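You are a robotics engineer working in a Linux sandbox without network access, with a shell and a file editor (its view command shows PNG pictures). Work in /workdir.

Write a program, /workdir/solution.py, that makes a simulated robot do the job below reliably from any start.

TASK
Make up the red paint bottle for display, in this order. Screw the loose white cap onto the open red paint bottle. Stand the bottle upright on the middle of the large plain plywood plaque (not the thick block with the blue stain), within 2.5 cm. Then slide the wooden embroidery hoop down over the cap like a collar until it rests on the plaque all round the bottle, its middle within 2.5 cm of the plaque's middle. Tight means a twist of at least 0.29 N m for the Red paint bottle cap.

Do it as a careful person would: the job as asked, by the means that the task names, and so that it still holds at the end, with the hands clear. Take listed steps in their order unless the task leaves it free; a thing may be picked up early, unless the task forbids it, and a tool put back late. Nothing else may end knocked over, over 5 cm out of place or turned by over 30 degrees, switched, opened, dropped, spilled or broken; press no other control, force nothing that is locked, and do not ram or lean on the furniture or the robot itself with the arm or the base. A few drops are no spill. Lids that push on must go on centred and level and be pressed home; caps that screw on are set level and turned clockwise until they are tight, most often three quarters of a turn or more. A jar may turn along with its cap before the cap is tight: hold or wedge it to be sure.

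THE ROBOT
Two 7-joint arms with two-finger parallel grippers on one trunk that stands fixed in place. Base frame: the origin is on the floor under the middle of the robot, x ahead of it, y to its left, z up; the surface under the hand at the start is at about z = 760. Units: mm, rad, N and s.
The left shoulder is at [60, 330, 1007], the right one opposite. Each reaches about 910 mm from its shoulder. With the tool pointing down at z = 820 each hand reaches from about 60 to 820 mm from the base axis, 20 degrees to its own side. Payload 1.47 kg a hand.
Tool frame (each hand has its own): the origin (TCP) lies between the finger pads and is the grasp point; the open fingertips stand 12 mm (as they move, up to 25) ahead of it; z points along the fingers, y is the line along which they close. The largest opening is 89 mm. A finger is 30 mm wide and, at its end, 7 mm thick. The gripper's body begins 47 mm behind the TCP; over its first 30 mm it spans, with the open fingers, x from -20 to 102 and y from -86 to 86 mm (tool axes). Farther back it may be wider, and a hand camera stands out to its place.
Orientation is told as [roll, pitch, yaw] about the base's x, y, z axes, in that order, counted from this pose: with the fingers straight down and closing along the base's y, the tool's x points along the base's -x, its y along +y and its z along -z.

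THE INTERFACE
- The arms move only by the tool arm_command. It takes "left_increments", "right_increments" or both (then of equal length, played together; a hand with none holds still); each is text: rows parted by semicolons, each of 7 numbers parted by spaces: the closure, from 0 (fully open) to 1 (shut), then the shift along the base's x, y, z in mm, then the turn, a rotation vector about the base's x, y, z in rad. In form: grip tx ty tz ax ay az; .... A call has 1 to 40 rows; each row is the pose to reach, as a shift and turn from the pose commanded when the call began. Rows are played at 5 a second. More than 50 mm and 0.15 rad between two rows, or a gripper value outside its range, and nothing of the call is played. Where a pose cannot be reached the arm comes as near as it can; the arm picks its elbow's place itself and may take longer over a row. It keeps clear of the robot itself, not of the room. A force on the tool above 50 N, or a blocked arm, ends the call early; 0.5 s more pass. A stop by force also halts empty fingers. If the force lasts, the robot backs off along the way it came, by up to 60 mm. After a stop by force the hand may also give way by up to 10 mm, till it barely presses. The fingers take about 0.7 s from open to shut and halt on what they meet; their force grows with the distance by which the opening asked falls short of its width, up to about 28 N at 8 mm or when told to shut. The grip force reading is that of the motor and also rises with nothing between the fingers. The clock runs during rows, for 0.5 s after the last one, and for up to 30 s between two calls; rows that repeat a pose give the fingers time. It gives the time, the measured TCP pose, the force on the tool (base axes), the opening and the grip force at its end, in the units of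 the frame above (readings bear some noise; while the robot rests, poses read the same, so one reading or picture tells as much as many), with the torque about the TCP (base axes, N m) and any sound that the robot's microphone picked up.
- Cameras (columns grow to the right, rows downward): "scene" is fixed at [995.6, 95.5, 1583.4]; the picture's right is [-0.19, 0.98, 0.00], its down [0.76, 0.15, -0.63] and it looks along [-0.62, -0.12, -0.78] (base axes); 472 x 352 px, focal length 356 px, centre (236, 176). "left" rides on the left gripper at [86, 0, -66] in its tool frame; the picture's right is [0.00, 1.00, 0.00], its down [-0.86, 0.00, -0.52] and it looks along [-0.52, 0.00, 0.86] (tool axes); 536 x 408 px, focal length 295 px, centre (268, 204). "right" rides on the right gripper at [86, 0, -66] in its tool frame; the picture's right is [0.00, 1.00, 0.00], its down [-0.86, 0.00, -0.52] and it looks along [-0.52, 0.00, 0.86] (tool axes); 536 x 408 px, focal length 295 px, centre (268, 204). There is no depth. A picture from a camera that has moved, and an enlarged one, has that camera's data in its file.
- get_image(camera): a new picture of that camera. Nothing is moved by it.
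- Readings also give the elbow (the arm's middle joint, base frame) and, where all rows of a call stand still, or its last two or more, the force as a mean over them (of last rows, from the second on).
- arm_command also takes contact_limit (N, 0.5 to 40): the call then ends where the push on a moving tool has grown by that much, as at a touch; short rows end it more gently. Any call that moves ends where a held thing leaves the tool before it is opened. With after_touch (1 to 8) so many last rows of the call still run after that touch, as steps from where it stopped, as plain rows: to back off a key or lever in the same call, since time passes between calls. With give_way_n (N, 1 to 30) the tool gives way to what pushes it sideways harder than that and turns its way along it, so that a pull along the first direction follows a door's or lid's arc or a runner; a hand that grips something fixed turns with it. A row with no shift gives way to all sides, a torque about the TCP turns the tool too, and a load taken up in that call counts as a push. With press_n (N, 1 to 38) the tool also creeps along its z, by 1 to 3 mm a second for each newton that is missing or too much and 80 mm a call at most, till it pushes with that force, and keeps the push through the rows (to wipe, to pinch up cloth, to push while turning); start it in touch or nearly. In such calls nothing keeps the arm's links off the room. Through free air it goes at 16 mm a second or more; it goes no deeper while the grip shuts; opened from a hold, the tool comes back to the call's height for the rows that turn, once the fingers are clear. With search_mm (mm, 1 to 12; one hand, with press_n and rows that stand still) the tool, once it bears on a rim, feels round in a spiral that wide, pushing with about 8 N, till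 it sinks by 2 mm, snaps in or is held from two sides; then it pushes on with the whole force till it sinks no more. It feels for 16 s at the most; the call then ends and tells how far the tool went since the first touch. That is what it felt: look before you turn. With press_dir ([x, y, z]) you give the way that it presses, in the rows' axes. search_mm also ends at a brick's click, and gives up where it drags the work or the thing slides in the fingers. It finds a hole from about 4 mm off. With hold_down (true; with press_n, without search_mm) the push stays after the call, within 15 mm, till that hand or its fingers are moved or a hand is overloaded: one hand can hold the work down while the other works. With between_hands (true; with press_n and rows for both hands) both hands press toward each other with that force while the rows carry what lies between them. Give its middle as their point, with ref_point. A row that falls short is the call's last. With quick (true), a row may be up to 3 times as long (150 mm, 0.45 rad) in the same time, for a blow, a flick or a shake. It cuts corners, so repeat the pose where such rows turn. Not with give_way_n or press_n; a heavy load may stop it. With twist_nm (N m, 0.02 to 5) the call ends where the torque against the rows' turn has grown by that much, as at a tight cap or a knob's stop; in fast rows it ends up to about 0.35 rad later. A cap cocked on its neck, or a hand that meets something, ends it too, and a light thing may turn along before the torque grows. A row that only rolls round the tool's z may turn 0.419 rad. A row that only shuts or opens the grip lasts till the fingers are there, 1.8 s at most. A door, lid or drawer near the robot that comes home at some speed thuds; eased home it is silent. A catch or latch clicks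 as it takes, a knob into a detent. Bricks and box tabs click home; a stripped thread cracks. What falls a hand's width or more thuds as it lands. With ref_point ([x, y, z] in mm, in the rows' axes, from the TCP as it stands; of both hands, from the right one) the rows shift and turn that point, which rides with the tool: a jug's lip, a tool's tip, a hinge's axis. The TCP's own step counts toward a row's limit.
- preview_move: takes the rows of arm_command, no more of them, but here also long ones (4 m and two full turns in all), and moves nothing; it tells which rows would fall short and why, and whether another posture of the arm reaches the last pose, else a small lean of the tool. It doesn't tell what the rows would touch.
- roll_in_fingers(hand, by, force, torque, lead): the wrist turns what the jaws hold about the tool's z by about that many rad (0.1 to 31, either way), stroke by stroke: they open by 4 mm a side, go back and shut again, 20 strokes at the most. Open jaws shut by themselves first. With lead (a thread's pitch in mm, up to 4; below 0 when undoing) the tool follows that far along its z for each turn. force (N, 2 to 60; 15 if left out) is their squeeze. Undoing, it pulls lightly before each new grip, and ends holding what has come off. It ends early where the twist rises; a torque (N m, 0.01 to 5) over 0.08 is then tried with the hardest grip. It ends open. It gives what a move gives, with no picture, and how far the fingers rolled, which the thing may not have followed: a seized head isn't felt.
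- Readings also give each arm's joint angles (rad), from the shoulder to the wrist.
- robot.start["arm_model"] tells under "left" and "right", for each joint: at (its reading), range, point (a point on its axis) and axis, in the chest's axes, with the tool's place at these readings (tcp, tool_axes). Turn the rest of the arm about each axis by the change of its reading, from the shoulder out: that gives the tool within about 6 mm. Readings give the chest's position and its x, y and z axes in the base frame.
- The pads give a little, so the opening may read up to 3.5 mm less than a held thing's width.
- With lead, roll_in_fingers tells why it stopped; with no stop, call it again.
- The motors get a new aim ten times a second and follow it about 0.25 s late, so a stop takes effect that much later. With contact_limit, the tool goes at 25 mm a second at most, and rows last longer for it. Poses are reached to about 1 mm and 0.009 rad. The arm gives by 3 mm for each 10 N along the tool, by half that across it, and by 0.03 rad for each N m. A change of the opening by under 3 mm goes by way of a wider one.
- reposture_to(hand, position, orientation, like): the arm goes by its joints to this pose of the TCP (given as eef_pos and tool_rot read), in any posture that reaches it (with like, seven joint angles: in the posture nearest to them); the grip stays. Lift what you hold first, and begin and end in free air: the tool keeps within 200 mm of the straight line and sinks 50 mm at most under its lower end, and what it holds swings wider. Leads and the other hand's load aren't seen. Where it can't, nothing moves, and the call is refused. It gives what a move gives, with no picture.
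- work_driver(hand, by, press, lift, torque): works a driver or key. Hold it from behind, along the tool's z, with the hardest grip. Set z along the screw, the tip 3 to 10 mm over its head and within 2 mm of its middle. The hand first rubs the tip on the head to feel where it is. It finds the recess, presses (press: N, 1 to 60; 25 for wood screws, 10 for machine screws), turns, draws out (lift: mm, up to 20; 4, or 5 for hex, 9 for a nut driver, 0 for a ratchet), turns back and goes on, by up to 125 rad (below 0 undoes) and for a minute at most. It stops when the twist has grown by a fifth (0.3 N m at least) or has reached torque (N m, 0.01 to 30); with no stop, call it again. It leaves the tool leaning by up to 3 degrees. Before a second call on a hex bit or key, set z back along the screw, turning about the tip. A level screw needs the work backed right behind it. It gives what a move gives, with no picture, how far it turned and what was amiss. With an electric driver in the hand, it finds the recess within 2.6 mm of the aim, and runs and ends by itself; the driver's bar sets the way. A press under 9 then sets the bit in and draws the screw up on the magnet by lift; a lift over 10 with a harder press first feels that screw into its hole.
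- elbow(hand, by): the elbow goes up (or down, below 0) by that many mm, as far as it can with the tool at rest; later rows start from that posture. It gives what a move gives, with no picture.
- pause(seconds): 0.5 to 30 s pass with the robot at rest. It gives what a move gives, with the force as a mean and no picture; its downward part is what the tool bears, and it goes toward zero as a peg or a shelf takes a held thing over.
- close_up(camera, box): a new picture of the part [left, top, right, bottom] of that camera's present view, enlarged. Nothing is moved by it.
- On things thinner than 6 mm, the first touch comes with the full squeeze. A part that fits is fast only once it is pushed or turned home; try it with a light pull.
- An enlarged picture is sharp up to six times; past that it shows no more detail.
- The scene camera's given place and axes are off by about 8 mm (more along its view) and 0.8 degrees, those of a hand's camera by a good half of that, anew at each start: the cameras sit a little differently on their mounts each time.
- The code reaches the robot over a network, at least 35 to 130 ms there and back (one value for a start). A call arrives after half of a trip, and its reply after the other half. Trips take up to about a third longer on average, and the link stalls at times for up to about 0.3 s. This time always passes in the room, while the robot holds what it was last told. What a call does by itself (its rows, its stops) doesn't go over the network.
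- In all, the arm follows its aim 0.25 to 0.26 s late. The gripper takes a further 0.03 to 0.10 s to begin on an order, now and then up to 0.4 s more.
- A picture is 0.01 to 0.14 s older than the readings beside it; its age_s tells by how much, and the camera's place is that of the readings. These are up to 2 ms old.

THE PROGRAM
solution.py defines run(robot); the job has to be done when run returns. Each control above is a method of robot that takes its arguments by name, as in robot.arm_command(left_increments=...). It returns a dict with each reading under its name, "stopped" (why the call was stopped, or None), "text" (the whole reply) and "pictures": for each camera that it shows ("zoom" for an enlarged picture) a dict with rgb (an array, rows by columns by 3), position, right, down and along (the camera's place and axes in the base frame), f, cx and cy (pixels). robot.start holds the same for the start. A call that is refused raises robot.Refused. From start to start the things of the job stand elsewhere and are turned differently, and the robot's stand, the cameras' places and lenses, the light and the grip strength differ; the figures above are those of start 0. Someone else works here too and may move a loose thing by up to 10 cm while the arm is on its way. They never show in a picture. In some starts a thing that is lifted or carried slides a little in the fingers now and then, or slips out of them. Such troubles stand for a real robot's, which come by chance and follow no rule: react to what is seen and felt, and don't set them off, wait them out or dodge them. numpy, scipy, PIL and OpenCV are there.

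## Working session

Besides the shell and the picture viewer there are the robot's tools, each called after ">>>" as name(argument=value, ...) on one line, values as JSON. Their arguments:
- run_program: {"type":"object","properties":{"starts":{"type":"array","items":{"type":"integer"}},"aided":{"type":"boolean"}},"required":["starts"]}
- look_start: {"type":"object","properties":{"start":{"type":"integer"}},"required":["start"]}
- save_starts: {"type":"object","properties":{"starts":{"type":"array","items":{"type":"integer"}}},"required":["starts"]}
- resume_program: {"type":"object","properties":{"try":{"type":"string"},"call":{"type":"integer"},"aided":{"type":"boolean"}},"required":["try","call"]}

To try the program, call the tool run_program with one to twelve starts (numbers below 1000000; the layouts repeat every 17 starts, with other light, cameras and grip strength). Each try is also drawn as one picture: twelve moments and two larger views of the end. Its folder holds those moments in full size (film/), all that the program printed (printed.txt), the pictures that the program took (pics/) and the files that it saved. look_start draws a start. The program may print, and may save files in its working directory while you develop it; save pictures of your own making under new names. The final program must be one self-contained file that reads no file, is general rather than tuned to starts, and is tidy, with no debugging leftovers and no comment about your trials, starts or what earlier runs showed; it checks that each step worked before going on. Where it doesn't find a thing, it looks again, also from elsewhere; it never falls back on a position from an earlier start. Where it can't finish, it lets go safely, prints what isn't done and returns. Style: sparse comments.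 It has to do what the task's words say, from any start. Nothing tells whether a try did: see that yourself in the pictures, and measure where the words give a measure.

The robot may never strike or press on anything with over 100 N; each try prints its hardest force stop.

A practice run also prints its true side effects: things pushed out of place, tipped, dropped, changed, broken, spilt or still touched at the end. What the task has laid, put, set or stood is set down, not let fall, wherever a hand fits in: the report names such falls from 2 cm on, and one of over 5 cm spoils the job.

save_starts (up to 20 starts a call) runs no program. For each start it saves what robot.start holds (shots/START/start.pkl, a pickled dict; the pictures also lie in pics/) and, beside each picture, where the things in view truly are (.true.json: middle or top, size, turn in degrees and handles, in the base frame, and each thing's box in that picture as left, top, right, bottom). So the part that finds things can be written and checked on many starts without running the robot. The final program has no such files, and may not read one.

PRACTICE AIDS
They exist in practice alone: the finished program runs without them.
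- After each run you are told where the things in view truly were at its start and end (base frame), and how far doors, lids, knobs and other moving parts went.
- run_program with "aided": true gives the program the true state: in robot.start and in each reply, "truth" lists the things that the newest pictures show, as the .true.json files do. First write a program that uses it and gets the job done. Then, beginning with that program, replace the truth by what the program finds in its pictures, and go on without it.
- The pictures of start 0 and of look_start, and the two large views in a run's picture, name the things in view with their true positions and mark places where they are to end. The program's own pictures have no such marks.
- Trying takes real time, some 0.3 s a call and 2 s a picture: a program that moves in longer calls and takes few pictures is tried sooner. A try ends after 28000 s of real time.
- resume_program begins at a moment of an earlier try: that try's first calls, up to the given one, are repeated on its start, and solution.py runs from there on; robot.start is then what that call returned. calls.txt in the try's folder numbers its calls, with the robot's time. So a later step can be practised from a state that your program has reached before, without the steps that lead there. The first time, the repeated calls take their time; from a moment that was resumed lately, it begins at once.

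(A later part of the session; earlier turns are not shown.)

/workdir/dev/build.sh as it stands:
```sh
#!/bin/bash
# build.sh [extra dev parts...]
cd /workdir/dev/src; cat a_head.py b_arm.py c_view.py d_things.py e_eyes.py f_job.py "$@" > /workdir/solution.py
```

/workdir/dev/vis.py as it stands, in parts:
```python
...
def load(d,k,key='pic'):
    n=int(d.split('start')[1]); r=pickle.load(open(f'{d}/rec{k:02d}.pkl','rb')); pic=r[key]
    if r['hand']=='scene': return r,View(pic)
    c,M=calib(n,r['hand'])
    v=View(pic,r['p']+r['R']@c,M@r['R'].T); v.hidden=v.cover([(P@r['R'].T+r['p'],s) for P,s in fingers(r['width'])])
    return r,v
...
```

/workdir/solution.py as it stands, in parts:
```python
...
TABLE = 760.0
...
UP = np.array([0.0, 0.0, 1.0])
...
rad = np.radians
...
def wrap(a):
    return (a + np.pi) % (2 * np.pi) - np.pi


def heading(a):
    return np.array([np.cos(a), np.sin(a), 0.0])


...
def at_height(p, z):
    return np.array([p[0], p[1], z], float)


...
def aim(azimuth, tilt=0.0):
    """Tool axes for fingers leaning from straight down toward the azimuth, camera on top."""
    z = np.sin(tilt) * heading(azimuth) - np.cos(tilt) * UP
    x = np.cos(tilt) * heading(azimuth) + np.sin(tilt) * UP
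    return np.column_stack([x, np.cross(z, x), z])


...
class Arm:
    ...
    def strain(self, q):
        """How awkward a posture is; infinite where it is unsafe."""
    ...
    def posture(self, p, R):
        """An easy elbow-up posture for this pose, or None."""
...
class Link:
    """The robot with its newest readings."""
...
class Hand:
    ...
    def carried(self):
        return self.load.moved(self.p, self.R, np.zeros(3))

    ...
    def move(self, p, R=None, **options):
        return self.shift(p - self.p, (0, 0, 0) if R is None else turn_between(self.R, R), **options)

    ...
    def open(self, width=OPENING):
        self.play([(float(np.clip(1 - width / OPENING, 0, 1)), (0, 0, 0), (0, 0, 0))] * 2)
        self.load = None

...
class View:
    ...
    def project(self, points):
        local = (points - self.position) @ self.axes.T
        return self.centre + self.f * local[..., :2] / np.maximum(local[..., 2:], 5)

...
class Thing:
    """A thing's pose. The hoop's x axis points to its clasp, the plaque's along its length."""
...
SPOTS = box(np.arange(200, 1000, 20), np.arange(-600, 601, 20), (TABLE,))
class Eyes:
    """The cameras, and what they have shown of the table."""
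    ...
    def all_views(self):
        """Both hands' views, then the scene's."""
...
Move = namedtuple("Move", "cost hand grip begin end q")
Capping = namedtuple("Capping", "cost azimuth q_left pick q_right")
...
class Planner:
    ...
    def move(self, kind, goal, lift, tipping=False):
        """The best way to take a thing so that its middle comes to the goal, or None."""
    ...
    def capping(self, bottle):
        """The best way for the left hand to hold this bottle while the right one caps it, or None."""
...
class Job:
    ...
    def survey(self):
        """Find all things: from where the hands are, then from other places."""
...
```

```bash
cd /workdir && sed -n 280,342p dev/src/f_job.py; cat dev/vis.py
```

```text
    def pick(self, kind, move):
        hand, grip, begin = move.hand, move.grip, move.begin
        self.attempt = kind, hand, begin
        self.other(hand).park()
        standing, opening = kind == "bottle" and not self.things[kind].lying, WIDTHS[kind] + SPARE[kind]
        hand.open(OPENING if standing else opening)
        p, R = grip_pose(self.things[kind].middle, grip, begin, grip.tilt)
        hand.travel(p - STANDOFF * R[:, 2], R, move.q)
        for within, back in ((30, 45), (10, 0))[:1 if kind == "cap" else 2]:
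            thing = self.confirm(kind, hand, within)
            begin = begin if grip.facing is None else bearing(thing.axis) - grip.facing
            p, R = grip_pose(thing.middle, grip, begin, grip.tilt)
            if on_clasp(thing, grip, R):
                raise Retry("the hoop's clasp is in the way")
            if back:
                hand.go(p - back * R[:, 2], R)
        if standing:
            hand.go(p, R, speed=60)
            hand.open(WIDTHS[kind] + 12)
        else:
            hand.go(p + 16 * UP, R, speed=60)
            hand.settle(p + 16 * UP, R, 1.0)
            if not hand.touch(-30 * UP):
                raise Retry(f"the fingers found nothing to rest on beside the {kind}")
            hand.shift((0.7 + (tip_reach(WIDTHS[kind]) - tip_reach(opening)) * np.cos(grip.tilt)) * UP)
        self.placed.discard(kind)
        if not hand.shut(WIDTHS[kind]):
            raise Retry(f"the fingers did not get hold of the {kind}")
        hand.note_load(thing.moved(R[:, 1] * ((hand.p + R @ grip.inside - thing.middle) @ R[:, 1])))
        return hand

    def put_down(self, hand, z):
        """Lower the load till it is felt to rest, with the TCP at about this height, and let go."""
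        if hand.p[2] > z + 16:
            self.carry(hand, at_height(hand.p, z + 14), speed=60)
        met = hand.touch((z - 22 - hand.p[2]) * UP, 2.5)
        self.check_load(hand)
        if not met:
            raise Retry(f"the {hand.load.kind} found nothing to rest on")
        thing, spare = hand.carried, SPARE[hand.load.kind]
        hand.open(hand.grip_width + 7)
        hand.open(hand.grip_width + 0.7 * spare)
        hand.shift(-45 * hand.R[:, 2], speed=60)
        hand.open()
        hand.shift((45 - STANDOFF) * hand.R[:, 2])
        poses = resting(thing.kind, self.eyes.floor(thing.middle), thing.capped)
        self.things[thing.kind] = max(poses, key=lambda pose: pose.axis @ thing.axis)

    def look_at_result(self, kind, hand):
        if not self.eyes.locate(self.eyes.close_views(hand)[0], kind):
            raise Retry(f"the {kind} did not stay where it was put")

    def relocate(self, kind, suits=lambda thing: True):
        """Take a thing to a free spot within easy reach."""
        thing, tried = self.things[kind], 0
        for shift in self.plan.free_spots(kind):
            tried += 1
            if tried > 12:
                break
            move = suits(thing.moved(shift)) and self.plan.move(kind, thing.middle + shift, 30)
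            if move:
                path = np.vstack([thing.moved(shift * t).balls for t in np.linspace(0, 1, 12)])
import pickle,glob,json,sys,time
src=''.join(open(f'/workdir/dev/src/{n}.py').read() for n in PARTS)
exec(src)
from PIL import Image
np.set_printoptions(precision=2,suppress=True,linewidth=200)
NAMES={'bottle':'red paint bottle','cap':'Red paint bottle cap','hoop':'embroidery hoop','plaque':'plywood plaque'}
def overlay(rgb,view,pieces,S=3,gamma=1,box=None,cover=()):
    im=cv2.resize((255*(rgb/255.)**gamma).astype(np.uint8),None,fx=S,fy=S,interpolation=cv2.INTER_CUBIC)
    P,n,s=view.outline(pieces,view.cover(cover)); uv=(view.project(P)+.5)*S-.5
    for u,v in uv: cv2.circle(im,(int(round(u)),int(round(v))),1,(0,255,0),-1)
    if box:
        c=(view.project(np.vstack([p for p,_ in pieces]))+.5)*S; m=(c.min(0)+c.max(0))/2; h=np.ptp(c,axis=0).max()*.65
        M=np.array([[2*h/box,0,m[0]-h],[0,2*h/box,m[1]-h]]); im=cv2.warpAffine(im,M,(box,box),flags=cv2.INTER_LINEAR|cv2.WARP_INVERSE_MAP)
    return im
def sheet(ims,n):
    ims=list(ims)
    while len(ims)%n: ims.append(np.zeros_like(ims[0]))
    Image.fromarray(np.vstack([np.hstack(ims[i:i+n]) for i in range(0,len(ims),n)])).save('/workdir/dev/m.png')
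_a=np.array([-.5165,0,.8563]); M0=np.array([[0,1,0],np.cross(_a,[0,1,0]),_a]); C0=np.array([86.2,0,-65.5])
_cal={}
def calib(n,h):
    if (n,h) not in _cal:
        s=pickle.load(open(f'/workdir/shots/{n}/start.pkl','rb')); v=View(s['pictures'][h],C0,M0); v.hidden[350:]=1
        d,R,sup,L=fit([v],fingertips(OPENING),C0,np.diag([3.5,3,5,.005,.005,.005])); _cal[n,h]=(C0-R.T@d,M0@R)
    return _cal[n,h]
def load(d,k,key='pic'):
    n=int(d.split('start')[1]); r=pickle.load(open(f'{d}/rec{k:02d}.pkl','rb')); pic=r[key]
    if r['hand']=='scene': return r,View(pic)
    c,M=calib(n,r['hand'])
    v=View(pic,r['p']+r['R']@c,M@r['R'].T); v.hidden=v.cover([(P@r['R'].T+r['p'],s) for P,s in fingers(r['width'])])
    return r,v
def truth(r,kind):
    for t in r['truth']:
        if t['name']==NAMES[kind]: return t
RUNS=[d for d in sorted(glob.glob('/workdir/runs/00[67]_start*')) if not d.endswith('start17')]

def true_thing(r,kind,capped=False):
    t=truth(r,kind)
    if t is None: return None
    z={'bottle':43,'cap':7,'hoop':5,'plaque':4}[kind]
    return Thing(kind,np.array(t['centre'])-z*UP,turn(UP*rad(t['yaw']+(90 if kind=='hoop' else 0))),capped)
```

```bash
cd /workdir && cat > dev/off.py <<'EOF'
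import pickle,json,sys,time,glob
src=''.join(open(f'/workdir/dev/src/{n}.py').read() for n in 'a_head b_arm c_view d_things e_eyes f_job'.split())
exec(compile(src,'/workdir/solution.py','exec'))
from PIL import Image
np.set_printoptions(precision=2,suppress=True,linewidth=200)
NAMES={'bottle':'red paint bottle','cap':'Red paint bottle cap','hoop':'embroidery hoop','plaque':'plywood plaque'}
class Fake:
    class Refused(Exception): pass
    def __init__(s,n): s.start=pickle.load(open(f'/workdir/shots/{n}/start.pkl','rb'))
    def pause(s,seconds): return s.start
    def get_image(s,camera): return s.start
def sheet(ims,n):
    ims=list(ims)
    while len(ims)%n: ims.append(np.zeros_like(ims[0]))
    Image.fromarray(np.vstack([np.hstack(ims[i:i+n]) for i in range(0,len(ims),n)])).save('/workdir/dev/m.png')
EOF
cat > dev/t.py <<'EOF'
exec(open('/workdir/dev/off.py').read())
for n in map(int,sys.argv[1:]):
    job=Job(Fake(n)); t=time.time()
    job.look_around=lambda kind: print('  LOOK AROUND',kind)
    job.survey(); t1=time.time()
    T={}
    for f in glob.glob(f'/workdir/shots/{n}/**/*.true.json',recursive=True):
        j=json.load(open(f)); j=j if isinstance(j,list) else j.get('things',j)
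        for x in j: T[x['name']]=x
    print(n,'survey %.1fs'%(t1-t),' '.join(f"{k}:{(th.middle-np.array(T[NAMES[k]]['centre'])).round(0)[:2]}" for k,th in job.things.items()),'clutter',len(job.eyes.clutter))
    c=job.plan.capping(job.things['bottle']); t2=time.time()
    m=job.plan.move('bottle',job.top+42*UP,30); t3=time.time()
    b=job.things['bottle']; job.things['bottle']=Thing('bottle',job.top,capped=True)
    h=job.plan.move('hoop',job.top+5*UP,115); t4=time.time(); job.things['bottle']=b
    f=lambda m: m and (round(m.cost,2),m.hand.name,round(np.degrees(m.begin)),round(np.degrees(m.end)))
    print('   cap',c and (round(c.cost,2),round(np.degrees(c.azimuth)),round(np.degrees(c.pick))),'bottle',f(m),'hoop',f(h),'t %.1f %.1f %.1f'%(t2-t1,t3-t2,t4-t3))
    for hand in job.hands:
        side=np.sign(hand.arm.shoulder[1]); p,R=at_height(hand.arm.shoulder+(320,side*130,0),TABLE+320),aim(-side*rad(55),rad(48))
        q=hand.arm.posture(p,R)
        if q is None or n==0: print('   park',hand.name,q,hand.arm.strain(q))
EOF
dev/build.sh; (python dev/t.py 0 1 2 3 4 5 6 7 8 > /tmp/a.txt 2>&1 & python dev/t.py 9 10 11 12 13 14 15 16 > /tmp/b.txt 2>&1; wait); cat /tmp/a.txt /tmp/b.txt
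```

```text
0 survey 9.0s bottle:[-0. -1.] plaque:[-0.  2.] hoop:[3. 1.] cap:[-0. -1.] clutter 1078
   cap (np.float64(1.79), -75, -35) bottle (np.float64(0.62), 'left', -136, -30) hoop (np.float64(1.7), 'right', 51, 22) t 0.4 0.2 0.4
   park left [-1.02 -0.41  0.08  2.28  0.81  1.61 -2.02] 0.10402622895008451
   park right [-1.02 -0.41  0.08  2.28  0.81  1.61 -2.02] 0.10413342187208334
1 survey 9.2s bottle:[ 1. -3.] plaque:[-0.  3.] hoop:[-3.  4.] cap:[ 1. -4.] clutter 1175
   cap (np.float64(1.26), -90, -50) bottle (np.float64(0.06), 'left', -49, -34) hoop (np.float64(1.6), 'right', 47, 18) t 0.5 0.3 0.9
2 survey 9.3s bottle:[-0. -2.] plaque:[-3. -4.] hoop:[-1. -2.] cap:[-1. -3.] clutter 1106
   cap (np.float64(1.97), -75, -35) bottle (np.float64(0.57), 'right', -67, 16) hoop (np.float64(1.58), 'right', 37, 16) t 0.5 0.3 0.8
3 survey 10.1s bottle:[3. 3.] plaque:[-3. -3.] hoop:[-3.  2.] cap:[ 0. -1.] clutter 996
   cap None bottle (np.float64(0.63), 'left', -116, -26) hoop (np.float64(2.0), 'right', 142, 26) t 0.2 0.3 0.4
4 survey 7.5s bottle:[-1. -0.] plaque:[3. 2.] hoop:[5. 1.] cap:[1. 0.] clutter 1156
   cap (np.float64(1.46), -75, -35) bottle (np.float64(0.51), 'left', -47, -22) hoop (np.float64(1.56), 'right', 57, 37) t 0.5 0.4 0.5
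5 survey 8.9s bottle:[-2. -0.] plaque:[-7.  1.] hoop:[-3. -2.] cap:[-4. -1.] clutter 1236
   cap (np.float64(1.43), -90, -50) bottle (np.float64(0.34), 'left', -53, -30) hoop (np.float64(1.58), 'right', 50, 21) t 0.4 0.2 0.6
6 survey 7.1s bottle:[-1. -1.] plaque:[ 2. -4.] hoop:[-0. -5.] cap:[-1. -0.] clutter 1074
   cap (np.float64(1.43), -90, -50) bottle (np.float64(0.32), 'left', -52, -23) hoop (np.float64(2.06), 'left', -66, -23) t 0.4 0.2 0.7
7 survey 6.3s bottle:[-3.  9.] plaque:[ 1. -3.] hoop:[-3. -0.] cap:[-2. -1.] clutter 1105
   cap None bottle (np.float64(0.61), 'right', 117, 28) hoop (np.float64(1.97), 'right', 118, 28) t 0.2 0.2 0.4
8 survey 6.4s bottle:[-4. -2.] plaque:[-2. -4.] hoop:[-2. -9.] cap:[-5. -4.] clutter 1191
   cap (np.float64(1.25), -90, -50) bottle (np.float64(0.17), 'left', -52, -36) hoop (np.float64(1.75), 'left', -79, -36) t 0.3 0.2 0.5
9 survey 10.4s bottle:[ 0. -1.] plaque:[-6. -6.] hoop:[-0. -4.] cap:[-4. -4.] clutter 1207
   cap (np.float64(4.4), -45, -5) bottle (np.float64(0.08), 'right', 40, 20) hoop (np.float64(1.56), 'right', 49, 20) t 0.2 0.2 0.6
10 survey 7.2s bottle:[-3. -2.] plaque:[4. 1.] hoop:[4. 4.] cap:[-3. -1.] clutter 1160
   cap (np.float64(4.06), -90, -50) bottle (np.float64(0.65), 'left', -107, -17) hoop (np.float64(1.88), 'left', -69, -17) t 0.3 0.3 0.5
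11 survey 11.3s bottle:[-2.  0.] plaque:[-2.  2.] hoop:[2. 1.] cap:[-3.  0.] clutter 1176
   cap (np.float64(8.03), -15, -75) bottle (np.float64(0.55), 'right', -63, 28) hoop (np.float64(1.92), 'left', -88, -26) t 0.3 0.6 0.5
12 survey 8.4s bottle:[-3. -1.] plaque:[-3.  5.] hoop:[-6.  3.] cap:[-2.  2.] clutter 1244
   cap (np.float64(1.11), -75, -35) bottle (np.float64(0.01), 'right', 35, 33) hoop (np.float64(1.6), 'right', 30, 33) t 0.3 0.2 0.5
13 survey 7.5s bottle:[-1.  0.] plaque:[ 5. -1.] hoop:[-3. -0.] cap:[ 3. -2.] clutter 1124
   cap (np.float64(2.56), -15, 25) bottle (np.float64(0.22), 'right', 38, 25) hoop (np.float64(1.58), 'right', 49, 25) t 0.2 0.2 0.5
14 survey 8.8s bottle:[-2. -1.] plaque:[1. 1.] hoop:[ 2. -2.] cap:[0. 5.] clutter 1126
   cap None bottle (np.float64(0.63), 'left', -118, -30) hoop (np.float64(2.01), 'right', 64, 24) t 0.3 0.3 0.6
15 survey 7.5s bottle:[ 2. -0.] plaque:[ 2. -5.] hoop:[-1.  0.] cap:[ 1. -5.] clutter 1151
   cap (np.float64(5.52), -75, -35) bottle (np.float64(0.57), 'left', 62, -22) hoop (np.float64(1.88), 'left', -71, -22) t 0.3 0.3 0.4
16 survey 7.6s bottle:[-1.  2.] plaque:[ 1. -3.] hoop:[-3. -1.] cap:[ 1. -2.] clutter 1134
   cap None bottle (np.float64(1.8), 'left', -102, -19) hoop (np.float64(2.62), 'left', -103, -4) t 0.2 0.3 0.7
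```

```bash
cd /workdir && cat > dev/t.py <<'EOF'
exec(open('/workdir/dev/off.py').read())
ims=[]
for n in map(int,sys.argv[1:]):
    job=Job(Fake(n)); views=job.eyes.all_views()
    im=cv2.resize(job.link.now['pictures']['scene']['rgb'],None,fx=1.6,fy=1.6)
    for uv,b in zip(views[-1].project(SPOTS),job.eyes.bare):
        cv2.circle(im,tuple(int(round(x)) for x in (uv+.5)*1.6),1,(0,200,0) if b else (255,0,0),-1)
    ims.append(im)
sheet(ims,2)
EOF
python dev/t.py 0 3 9 11
cat > dev/src/z_dev.py <<'EOF'


# ---- dev harness ----
import pickle, time, traceback
np.set_printoptions(precision=1, suppress=True, linewidth=200)
NAMES = {'bottle': 'red paint bottle', 'cap': 'Red paint bottle cap', 'hoop': 'embroidery hoop', 'plaque': 'plywood plaque'}
DEV = dict(job=None, depth=0, n=0, calls=0, truth={}, fault=None)
LOG = open('log.txt', 'w')


def log(*a):
    job = DEV['job']
    print(f"{job.link.now['time_s']:6.1f} #{DEV['calls']:3d}" if job else '', ' ' * DEV['depth'], *a, file=LOG, flush=True)


def show(x):
    if isinstance(x, Thing):
        t = DEV['truth'].get(NAMES[x.kind])
        s = f"<{x.kind}{'+' if x.capped else ''} {x.middle} tilt{np.degrees(x.tilt):.0f} yaw{np.degrees(x.yaw):.0f}"
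        if t:
            c = np.array(t['centre'], float)
            if x.kind == 'hoop':
                c -= 4.3 * heading(rad(t['yaw'] + 90))
            s += f" ERR{x.middle - c}" + (f" dyaw{np.degrees(wrap(x.yaw - rad(t['yaw'] + 90))):.0f}" if x.kind == 'hoop' else '')
        return s + '>'
    if isinstance(x, Hand):
        return x.name
    if isinstance(x, Move):
        return f"Move({x.cost:.2f} {x.hand.name} tilt{np.degrees(x.grip.tilt):.0f} {x.grip.inside} {np.degrees(x.begin):.0f}->{np.degrees(x.end):.0f})"
    if isinstance(x, Capping):
        return f"Capping({x.cost:.2f} az{np.degrees(x.azimuth):.0f} pick{np.degrees(x.pick):.0f})"
    if isinstance(x, np.ndarray):
        return str(x) if x.size < 8 else 'M'
    if isinstance(x, (list, tuple)):
        return '(' + ','.join(show(y) for y in x) + ')'
    if isinstance(x, float):
        return f'{x:.2f}'
    return getattr(x, 'tag', 'view') if isinstance(x, View) else 'f' if callable(x) else str(x)


def spy(cls, name, after=None, enter=True):
    f = getattr(cls, name)

    def g(self, *a, **k):
        if enter:
            log(name, *map(show, a))
        DEV['depth'] += 1
        try:
            r = f(self, *a, **k)
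        finally:
            DEV['depth'] -= 1
        if after:
            log(name, '=', show(r), show(after(self, *a)))
        return r
    setattr(cls, name, g)


_call, _hand_view, _fit = Link.call, Eyes.hand_view, fit


def call(self, control, **k):
    DEV['calls'] += 1
    if DEV['fault']:
        DEV['fault'](control, k)
    r = _call(self, control, **k)
    if control == 'get_image':
        DEV['pic'] = r['pictures'][k['camera']]
    for t in r.get('truth', []):
        DEV['truth'][t['name']] = t
    if r.get('stopped') or 'heard' in r['text'] or 'sound' in r['text'].lower():
        h = 'left' if 'left_increments' in k else 'right'
        log('  !', control, h, r.get('stopped'), np.array(r[h + '_eef_pos']), np.array(r[h + '_ft_force']),
            [l for l in r['text'].split('\n') if 'sound' in l.lower() or 'heard' in l])
    return r


def hand_view(self, hand):
    v = _hand_view(self, hand)
    DEV['n'] += 1
    v.tag = f"v{DEV['n']}{hand.name[0]}"
    ok, jpg = cv2.imencode('.png', DEV['pic']['rgb'])
    pickle.dump(dict(pic={k: x for k, x in DEV['pic'].items() if k != 'rgb'}, png=jpg, position=v.position, axes=v.axes, hand=hand.name, p=hand.p, R=hand.R,
                     width=hand.width, truth=dict(DEV['truth']), things={k: (t.p, t.R, t.capped) for k, t in self.things.items()},
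                     load=hand.load and (hand.load.kind, hand.carried.p, hand.carried.R, hand.load.capped)), open(f"v{DEV['n']:03d}.pkl", 'wb'))
    return v


def fit(views, *a):
    r = _fit(views, *a)
    log('  fit', show(views), r[0], np.degrees(Rotation.from_matrix(r[1]).as_rotvec()), f'sup {r[2]:.2f} len {r[3]:.0f}')
    return r


Link.call, Eyes.hand_view = call, hand_view
for _n in ('survey look_around confirm follow_plaque haul place_load pick put_down relocate tip_up let_go hold_bottle take_cap fetch_cap '
           'retake_cap seat_cap screw_cap unscrew_cap cap_bottle stand_bottle collar').split():
    if hasattr(Job, _n):
        spy(Job, _n)
spy(Job, 'cap_on_neck', lambda s, *a: '', False)
spy(Job, 'check_placing', lambda s, k, *a: (s.things[k].p - s.top, s.placed), False)
spy(Hand, 'shut', lambda s, *a: (s.width, s.p), False)
spy(Planner, 'move', lambda s, *a: a[0], False)
spy(Planner, 'capping', lambda s, *a: '', False)
spy(Eyes, 'locate', lambda s, v, k: (v, s.things[k]), False)
spy(Eyes, 'search', lambda s, v, k: k, False)
spy(Eyes, 'held', lambda s, h, *a: h.carried, False)
spy(Eyes, 'judge', lambda s, *a: '', False)
_init = Job.__init__


def init(self, robot):
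    _init(self, robot)
    DEV['job'] = self
    for t in robot.start.get('truth', []):
        DEV['truth'][t['name']] = t


Job.__init__ = init
_print = print


def print(*a, **k):
    _print(*a, **k)
    if 'file' not in k:
        log('PRINT', *a)
EOF
dev/build.sh z_dev.py; python -c "
import os; os.chdir('/tmp'); exec(open('/workdir/solution.py').read())"
```

```text
(no output)
```

View /workdir/dev/m.png

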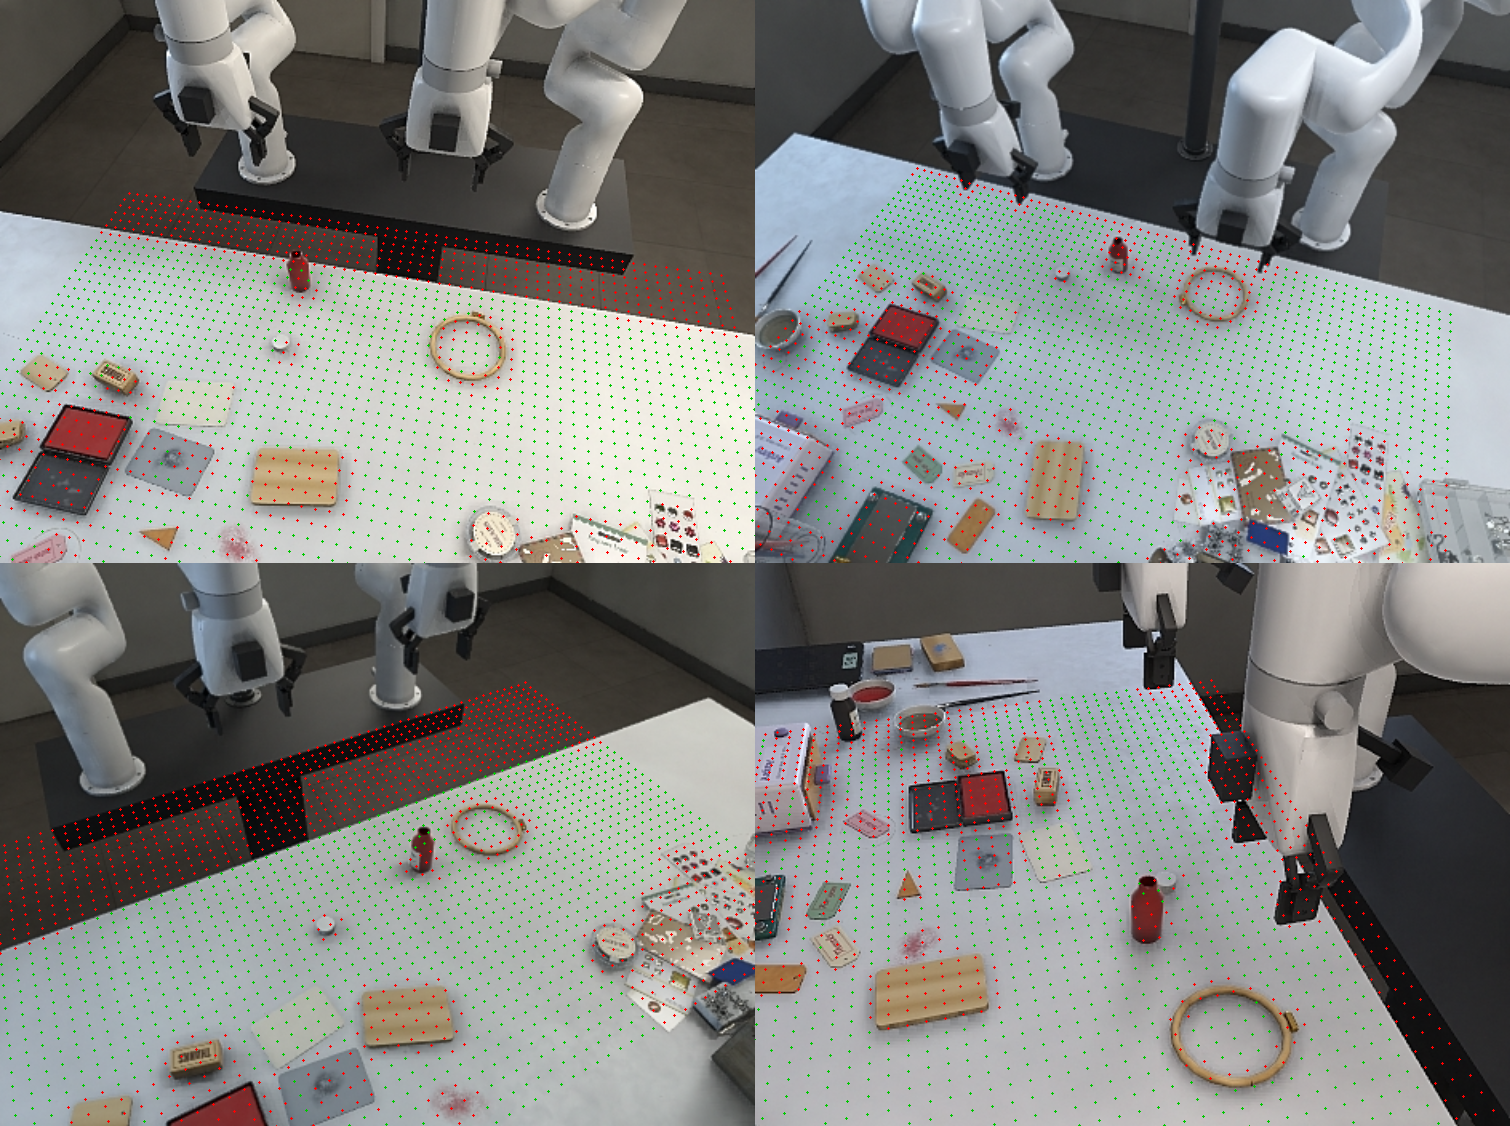

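>>> run_program(starts=[2], aided=true)

```text
start 2: the program crashed; ended at 218 s after 135 calls; force stops 0; side effects: none; picture: runs/009_start2/film.png
truly, at the start (base frame, mm): red paint bottle middle [440.0, -83.0, 803.0], turned 163.0 degrees; plywood plaque middle [823.0, -105.0, 764.0], turned -136.0 degrees; embroidery hoop middle [610.0, 81.0, 765.0], turned -6.0 degrees; Red paint bottle cap middle [570.0, -150.0, 767.0], turned -90.0 degrees; cream mount board middle [700.0, -250.0, 761.0], turned -81.0 degrees; rubber stamp middle [690.0, -385.0, 774.0], turned -104.0 degrees
truly, at the end (base frame, mm): red paint bottle middle [824.0, -106.0, 812.0], turned -109.0 degrees; plywood plaque middle [823.0, -105.0, 764.0], turned -136.0 degrees; embroidery hoop middle [681.0, 20.0, 765.0], turned -16.0 degrees; rubber stamp middle [690.0, -385.0, 774.0], turned -104.0 degrees
truly, parts that move: right chest buckle turns from 170 (shut) to 0 (open) degrees: 22 at the start, 22 to 22 on the way, 22 at the end
Trouble: the hoop slipped out of the fingers.
Traceback (most recent call last):
  File "solution.py", line 1497, in run
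    job.do()
    ~~~~~~^^
  File "solution.py", line 1485, in do
    if not self.step():
           ~~~~~~~~~^^
  File "solution.py", line 1465, in step
    self.collar()
    ~~~~~~~~~~~^^
  File "solution.py", line 1553, in g
    r = f(self, *a, **k)
  File "solution.py", line 1412, in collar
    return self.relocate("hoop")
           ~~~~~~~~~~~~~^^^^^^^^
  File "solution.py", line 1553, in g
    r = f(self, *a, **k)
  File "solution.py", line 1169, in relocate
    for shift in self.plan.free_spots(kind):
                 ~~~~~~~~~~~~~~~~~~~~^^^^^^
  File "solution.py", line 980, in free_spots
    spots = SPOTS[self.bare & (norm((SPOTS - handy)[:, :2], axis=1) < 330)]
                  ^^^^^^^^^
AttributeError: 'Planner' object has no attribute 'bare'
```

```bash
cd /workdir && cut -c1-190 runs/009_start2/log.txt
```

```text
   0.0 #  0  survey
   1.1 #  2     fit (view) [-1.1 -2.8  6.2] [ 0.6 -0.1  0.2] sup 0.99 len 171
   1.1 #  3     fit (view) [ 0.5  3.1 -5.5] [-0.4 -0.1  0. ] sup 0.97 len 130
   1.1 #  4    judge = (0.73,<bottle [438.  -86.2 802. ] tilt0 yaw0 ERR[-2.  -3.2 -1. ]>) 
   1.1 #  4    judge = (0.73,<bottle [439.8 -85.6 802. ] tilt0 yaw0 ERR[-0.2 -2.6 -1. ]>) 
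   1.1 #  4    judge = (0.13,<bottle [ 780.  -363.8  779. ] tilt90 yaw-150 ERR[ 340.  -280.8  -24. ]>) 
   1.1 #  4    judge = (0.73,<bottle [438.1 -86.1 802. ] tilt0 yaw0 ERR[-1.9 -3.1 -1. ]>) 
   1.1 #  4    judge = (0.21,<bottle [ 928.6 -713.7  779. ] tilt90 yaw165 ERR[ 488.6 -630.7  -24. ]>) 
   1.1 #  4    judge = (0.09,<bottle [1084.8 -109.   779. ] tilt90 yaw180 ERR[644.8 -26.  -24. ]>) 
   1.1 #  4   search = <bottle [438.  -86.2 802. ] tilt0 yaw0 ERR[-2.  -3.2 -1. ]> bottle
   1.1 #  4      fit (v2r) [2.  1.5 0. ] [0. 0. 0.] sup 0.98 len 185
   1.1 #  4   locate = True (v2r,<bottle [440.  -84.7 802. ] tilt0 yaw0 ERR[-0.  -1.7 -1. ]>)
   1.1 #  4    judge = (0.80,<plaque [ 819.6 -109.7  764.5] tilt0 yaw48 ERR[-3.4 -4.7  0.5]>) 
   1.1 #  4    judge = (0.77,<plaque [ 820.5 -108.2  764.5] tilt0 yaw48 ERR[-2.5 -3.2  0.5]>) 
   1.1 #  4    judge = (0.24,<plaque [834.  516.  764.5] tilt0 yaw36 ERR[ 11.  621.    0.5]>) 
   1.1 #  4    judge = (0.19,<plaque [868.6 290.2 764.5] tilt0 yaw24 ERR[ 45.6 395.2   0.5]>) 
   1.1 #  4    judge = (0.23,<plaque [1011.5 -117.5  764.5] tilt0 yaw12 ERR[188.5 -12.5   0.5]>) 
   1.1 #  4    judge = (0.25,<plaque [ 711.9 -535.3  764.5] tilt0 yaw132 ERR[-111.1 -430.3    0.5]>) 
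   1.1 #  4   search = <plaque [ 819.6 -109.7  764.5] tilt0 yaw48 ERR[-3.4 -4.7  0.5]> plaque
   1.1 #  4      fit (v2r) [0.5 0.9 0. ] [ 0.   0.  -4.3] sup 1.00 len 335
   1.1 #  4   locate = True (v2r,<plaque [ 820.1 -108.8  764.5] tilt0 yaw44 ERR[-2.9 -3.8  0.5]>)
   1.1 #  4    judge = (0.69,<hoop [608.4  79.3 764.9] tilt0 yaw0 ERR[-1.2  2.5 -0.1] dyaw-84>) 
   1.1 #  4    judge = (0.12,<hoop [874.  480.  764.9] tilt0 yaw0 ERR[264.4 403.3  -0.1] dyaw-84>) 
   1.1 #  4    judge = (0.13,<hoop [805.9 565.3 764.9] tilt0 yaw0 ERR[196.4 488.6  -0.1] dyaw-84>) 
   1.1 #  4    judge = (0.06,<hoop [832.2 247.2 764.9] tilt0 yaw0 ERR[222.7 170.5  -0.1] dyaw-84>) 
   1.1 #  4    judge = (0.08,<hoop [1014.  -144.   764.9] tilt0 yaw0 ERR[ 404.4 -220.7   -0.1] dyaw-84>) 
   1.1 #  4    judge = (0.10,<hoop [782.  456.  764.9] tilt0 yaw0 ERR[172.4 379.3  -0.1] dyaw-84>) 
   1.1 #  4   search = <hoop [608.4  79.3 764.9] tilt0 yaw0 ERR[-1.2  2.5 -0.1] dyaw-84> hoop
   1.1 #  4      fit (v1l) [0.4 0.1 0. ] [0. 0. 0.] sup 0.96 len 824
   1.1 #  4   locate = True (v1l,<hoop [608.8  79.4 764.9] tilt0 yaw83 ERR[-0.8  2.7 -0.1] dyaw-2>)
   1.1 #  4    judge = (0.86,<cap [ 568.8 -152.8  767. ] tilt0 yaw0 ERR[-1.2 -2.8  0. ]>) 
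   1.1 #  4    judge = (0.46,<cap [ 810.  -591.3  774.1] tilt90 yaw165 ERR[ 240.  -441.3    7.1]>) 
   1.1 #  4    judge = (0.43,<cap [ 775.  -247.5  767. ] tilt0 yaw180 ERR[205.  -97.5   0. ]>) 
   1.1 #  4    judge = (0.41,<cap [775.5 229.1 767. ] tilt0 yaw180 ERR[205.5 379.1   0. ]>) 
   1.1 #  4    judge = (0.34,<cap [ 433.5 -106.   774.1] tilt90 yaw-105 ERR[-136.5   44.     7.1]>) 
   1.1 #  4    judge = (0.29,<cap [ 433.5 -106.   774.1] tilt90 yaw-105 ERR[-136.5   44.     7.1]>) 
   1.1 #  4   search = <cap [ 568.8 -152.8  767. ] tilt0 yaw0 ERR[-1.2 -2.8  0. ]> cap
   1.1 #  4    judge = (0.83,<cap [ 568.8 -152.8  767. ] tilt0 yaw0 ERR[-1.2 -2.8  0. ]>) 
   1.1 #  4   locate = True (v2r,<cap [ 568.8 -152.8  767. ] tilt0 yaw0 ERR[-1.2 -2.8  0. ]>)
   1.1 #  4  cap_bottle
   1.1 #  4   capping = Capping(1.97 az-75 pick-35) 
  13.6 #  5   hold_bottle -1.31 [ 0.9  0.5 -0.3  2.4  2.4  1.3 -2.8]
  17.8 #  7    confirm bottle left 30
  18.8 #  9        fit (v3l) [0.1 0.1 0. ] [0. 0. 0.] sup 0.88 len 187
  18.8 #  9     locate = True (v3l,<bottle [440.1 -84.6 802. ] tilt0 yaw0 ERR[ 0.1 -1.6 -1. ]>)
  20.4 # 10    confirm bottle left 10
  21.5 # 12        fit (v4l) [ 0.7 -0.6  0. ] [0. 0. 0.] sup 0.75 len 213
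  21.5 # 12     locate = True (v4l,<bottle [440.8 -85.2 802. ] tilt0 yaw0 ERR[ 0.8 -2.2 -1. ]>)
  25.2 # 14    confirm bottle left 8
  26.3 # 16        fit (v5l) [-0.3  1.1  0. ] [0. 0. 0.] sup 0.85 len 188
  26.3 # 16     locate = True (v5l,<bottle [440.5 -84.1 802. ] tilt0 yaw0 ERR[ 0.5 -1.1 -1. ]>)
  30.9 # 20    shut = True (37.30,[437.5 -74.9 806.5])
  30.9 # 20   fetch_cap Capping(1.97 az-75 pick-35)
  37.3 # 23    confirm cap right 20
  38.4 # 25      judge = (0.82,<cap [ 570.5 -150.   767. ] tilt0 yaw0 ERR[ 0.5 -0.   0. ]>) 
  38.4 # 25     locate = True (v6r,<cap [ 570.5 -150.5  767. ] tilt0 yaw0 ERR[ 0.5 -0.5  0. ]>)
  38.4 # 25    take_cap <cap [ 570.5 -150.5  767. ] tilt0 yaw0 ERR[ 0.5 -0.5  0. ]> M
  44.5 # 30     shut = True (28.20,[ 570.9 -150.5  787.1])
  44.5 # 30    haul right [440.  -84.3 787.1] M 16
  52.3 # 35    confirm bottle right 8
  53.4 # 37        fit (v7r) [-0.1  1.6  0. ] [0. 0. 0.] sup 0.75 len 178
  53.4 # 37     locate = True (v7r,<bottle [439.9 -82.7 802. ] tilt0 yaw0 ERR[-0.1  0.3 -1. ]>)
  53.4 # 37    place_load right [439.9 -82.7 855. ]
  55.0 # 38   seat_cap
  56.1 # 41       fit (v8r,v9l) [ 0.  -0.1  3.3] [-4.5 -1.2  0. ] sup 0.65 len 190
  56.1 # 41    held = True <cap [440.6 -83.3 866.2] tilt4 yaw-40 ERR[ 0.6 -0.3  0.2]>
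  56.1 # 41    place_load right [439.9 -82.7 850. ]
  60.2 # 44      ! arm_command right stopped in row 6 (right hand): the force on the tool changed by as much as was asked; the commanded pose now lies on the row's line, as far along as the 
  60.2 # 44   screw_cap -1.31
 123.4 # 61      ! arm_command right stopped in row 3 (right hand): the torque grew by the amount asked; the commanded pose is now the measured one [440.1 -82.5 862.7] [ 0.  -0.6  0.7] []
 137.2 # 72      fit (v10r,v11l) [ 0.2  0.3 -4.5] [0.8 1.5 0. ] sup 0.83 len 173
 137.2 # 72   cap_on_neck = <cap [440.1 -82.3 842.5] tilt2 yaw0 ERR[ 0.1 -0.3  0.5]> 
 142.8 # 76  stand_bottle
 142.8 # 76   move = Move(0.56 right tilt45 [0. 0. 6.] -67->16) bottle
 142.8 # 76   pick bottle Move(0.56 right tilt45 [0. 0. 6.] -67->16)
 150.1 # 80    confirm bottle right 30
 151.2 # 82        fit (v12r) [0.2 0.3 0. ] [0. 0. 0.] sup 0.94 len 212
 151.2 # 82     locate = True (v12r,<bottle+ [440.2 -82.4 802. ] tilt0 yaw0 ERR[ 0.2  0.6 -1. ]>)
 152.7 # 83    confirm bottle right 10
 153.8 # 85        fit (v13r) [-0.5 -0.1  0. ] [0. 0. 0.] sup 1.00 len 151
 153.8 # 85     locate = True (v13r,<bottle+ [439.7 -82.5 802. ] tilt0 yaw0 ERR[-0.3  0.5 -1. ]>)
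 158.0 # 88    shut = True (38.30,[437.6 -76.8 805.8])
 158.0 # 88   haul right [ 724.8 -136.5  815.2] M 17
 164.7 # 90   follow_plaque right plaque
 165.8 # 92       fit (v14r) [2.9 4.  0. ] [ 0.   0.  -0.1] sup 1.00 len 367
 165.8 # 92    locate = True (v14r,<plaque [ 823.  -104.7  764.5] tilt0 yaw44 ERR[0.  0.3 0.5]>)
 167.3 # 94      fit (v15r) [ 1.2  0.2 -0.7] [-0.  0.  0.] sup 0.93 len 127
 167.3 # 94   held = True <bottle+ [ 733.2 -132.8  828.9] tilt0 yaw83 ERR[ 0.2  0.2 -1.1]>
 167.3 # 94   place_load right [ 823.  -104.7  786. ]
 171.2 # 97     fit (v16r) [ 0.  -0.2  0. ] [0. 0. 0.] sup 1.00 len 161
 172.5 # 99      fit (v17r) [ 0.9  0.1 -0.2] [-0.3  1.2  0. ] sup 0.96 len 126
 172.5 # 99   held = True <bottle+ [ 823.5 -103.7  827.4] tilt1 yaw83 ERR[ 0.5 -0.7 -1.6]>
 172.5 # 99   place_load right [ 823.  -104.7  779. ]
 173.7 #100   put_down right 815.70
 175.8 #101      ! arm_command right stopped in row 7 (right hand): the force on the tool changed by as much as was asked; the commanded pose now lies on the row's line, as far along as the 
 183.4 #108       fit (v18r) [-2.1 -0.   0. ] [0. 0. 0.] sup 0.94 len 213
 183.4 #108    locate = True (v18r,<bottle+ [ 823.5 -105.9  811. ] tilt0 yaw0 ERR[-0.5  0.1 -1. ]>)
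 183.4 #108       fit (v18r) [-0.2  0.4  0. ] [0.  0.  0.2] sup 1.00 len 298
 183.4 #108    locate = True (v18r,<plaque [ 822.8 -104.4  764.5] tilt0 yaw44 ERR[-0.2  0.6  0.5]>)
 183.4 #108   check_placing = None ([ 0.7 -1.5  0. ],{'bottle'})
 183.4 #108  collar
 183.4 #108   move = Move(1.45 right tilt45 [-12.1  59.6  21.5] 37->16) hoop
 183.4 #108   pick hoop Move(1.45 right tilt45 [-12.1  59.6  21.5] 37->16)
 190.6 #112    confirm hoop right 30
 191.7 #114        fit (v19r) [ 0.5 -0.4  0. ] [0. 0. 0.] sup 0.96 len 787
 191.7 #114     locate = True (v19r,<hoop [609.3  79.  764.9] tilt0 yaw85 ERR[-0.2  2.3 -0.1] dyaw1>)
 193.2 #115    confirm hoop right 10
 194.2 #117        fit (v20r) [ 0.4 -0.1  0. ] [0. 0. 0.] sup 0.80 len 674
 194.2 #117     locate = True (v20r,<hoop [609.8  78.9 764.9] tilt0 yaw83 ERR[ 0.2  2.2 -0.1] dyaw-2>)
 200.0 #121      ! arm_command right stopped in row 9 (right hand): the force on the tool changed by as much as was asked; the commanded pose now lies on the row's line, as far along as the 
 202.2 #123    shut = True (10.00,[569.2 123.4 789.3])
 202.2 #123   haul right [799.5 -49.1 789.3] M 30 f
 206.4 #125      ! arm_command right stopped in row 10 (right hand): the held thing left the tool; the commanded pose is now the measured one [685.3  33.4 817.1] [ 0.5 -0.3  0.6] []
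 206.4 #125  PRINT Trouble: the hoop slipped out of the fingers.
 206.4 #125  let_go
 216.4 #131  survey
 217.4 #135      fit (v22r) [0. 0. 0.] [0. 0. 0.] sup 0.00 len 0
 217.4 #135    judge = (0.02,<bottle+ [ 768.9 -156.5  811. ] tilt0 yaw0 ERR[-55.1 -50.5  -1. ]>) 
 217.4 #135   locate = False (v22r,<bottle+ [ 823.5 -105.9  811. ] tilt0 yaw0 ERR[-0.5  0.1 -1. ]>)
 217.4 #135    judge = (0.46,<bottle+ [ 807.1 -104.   811. ] tilt0 yaw0 ERR[-16.9   2.   -1. ]>) 
 217.4 #135    judge = (0.20,<bottle+ [ 762.4 -413.5  779. ] tilt90 yaw180 ERR[ -61.6 -307.5  -33. ]>) 
 217.4 #135    judge = (0.20,<bottle+ [ 764.4 -354.2  779. ] tilt90 yaw180 ERR[ -59.6 -248.2  -33. ]>) 
 217.4 #135    judge = (0.50,<bottle+ [ 806.  -103.9  811. ] tilt0 yaw0 ERR[-18.    2.1  -1. ]>) 
 217.4 #135    judge = (0.16,<bottle+ [950.3 419.8 802. ] tilt0 yaw0 ERR[126.3 525.8 -10. ]>) 
 217.4 #135    judge = (0.11,<bottle+ [ 918.2 -365.4  779. ] tilt90 yaw165 ERR[  94.2 -259.4  -33. ]>) 
 217.4 #135   search = <bottle+ [ 806.  -103.9  811. ] tilt0 yaw0 ERR[-18.    2.1  -1. ]> bottle
 217.4 #135      fit (v22r) [10. 10.  0.] [0. 0. 0.] sup 0.00 len 0
 217.4 #135    judge = (0.02,<bottle+ [ 767.6 -157.7  811. ] tilt0 yaw0 ERR[-56.4 -51.7  -1. ]>) 
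 217.4 #135   locate = False (v22r,<bottle+ [ 806.  -103.9  811. ] tilt0 yaw0 ERR[-18.    2.1  -1. ]>)
 217.4 #135      fit (v21l) [0. 0. 0.] [0. 0. 0.] sup 0.00 len 0
 217.4 #135    judge = (0.00,<bottle+ [ 806.  -103.9  811. ] tilt0 yaw0 ERR[-18.    2.1  -1. ]>) 
 217.4 #135   locate = False (v21l,<bottle+ [ 806.  -103.9  811. ] tilt0 yaw0 ERR[-18.    2.1  -1. ]>)
 217.4 #135      fit (v22r) [-0.2  2.8  0. ] [ 0.   0.  -0.7] sup 0.97 len 166
 217.4 #135   locate = True (v22r,<plaque [ 822.6 -101.6  764.5] tilt0 yaw43 ERR[-0.4  3.4  0.5]>)
 217.4 #135      fit (v22r) [-1.  -1.2 -0.2] [ 0.1 -0.1  0. ] sup 0.07 len 153
 217.4 #135    judge = (0.19,<hoop [678.6  21.6 764.9] tilt0 yaw0 ERR[-1.3  5.7 -0.1] dyaw-74>) 
 217.4 #135   locate = False (v22r,<hoop [717.3 -17.2 792.6] tilt0 yaw72 ERR[ 37.5 -33.   27.6] dyaw-2>)
 217.4 #135    judge = (0.48,<hoop [662.   24.  764.9] tilt0 yaw0 ERR[-17.8   8.1  -0.1] dyaw-74>) 
 217.4 #135    judge = (0.10,<hoop [874.  480.  764.9] tilt0 yaw0 ERR[194.2 464.1  -0.1] dyaw-74>) 
 217.4 #135    judge = (0.11,<hoop [792.9 448.  764.9] tilt0 yaw0 ERR[113.1 432.1  -0.1] dyaw-74>) 
 217.4 #135    judge = (0.11,<hoop [811.7 568.  764.9] tilt0 yaw0 ERR[131.9 552.1  -0.1] dyaw-74>) 
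 217.4 #135    judge = (0.10,<hoop [ 730.  -508.   764.9] tilt0 yaw0 ERR[  50.2 -523.9   -0.1] dyaw-74>) 
 217.4 #135    judge = (0.09,<hoop [ 830.  -221.6  764.9] tilt0 yaw0 ERR[ 150.2 -237.5   -0.1] dyaw-74>) 
 217.4 #135   search = <hoop [662.   24.  764.9] tilt0 yaw0 ERR[-17.8   8.1  -0.1] dyaw-74> hoop
 217.4 #135      fit (v21l) [17.1 -9.1  0. ] [0. 0. 0.] sup 0.93 len 507
 217.4 #135   locate = True (v21l,<hoop [679.1  14.9 764.9] tilt0 yaw78 ERR[-0.7 -0.9 -0.1] dyaw3>)
 217.4 #135  collar
 217.4 #135   move = None hoop
 217.4 #135   relocate hoop
```

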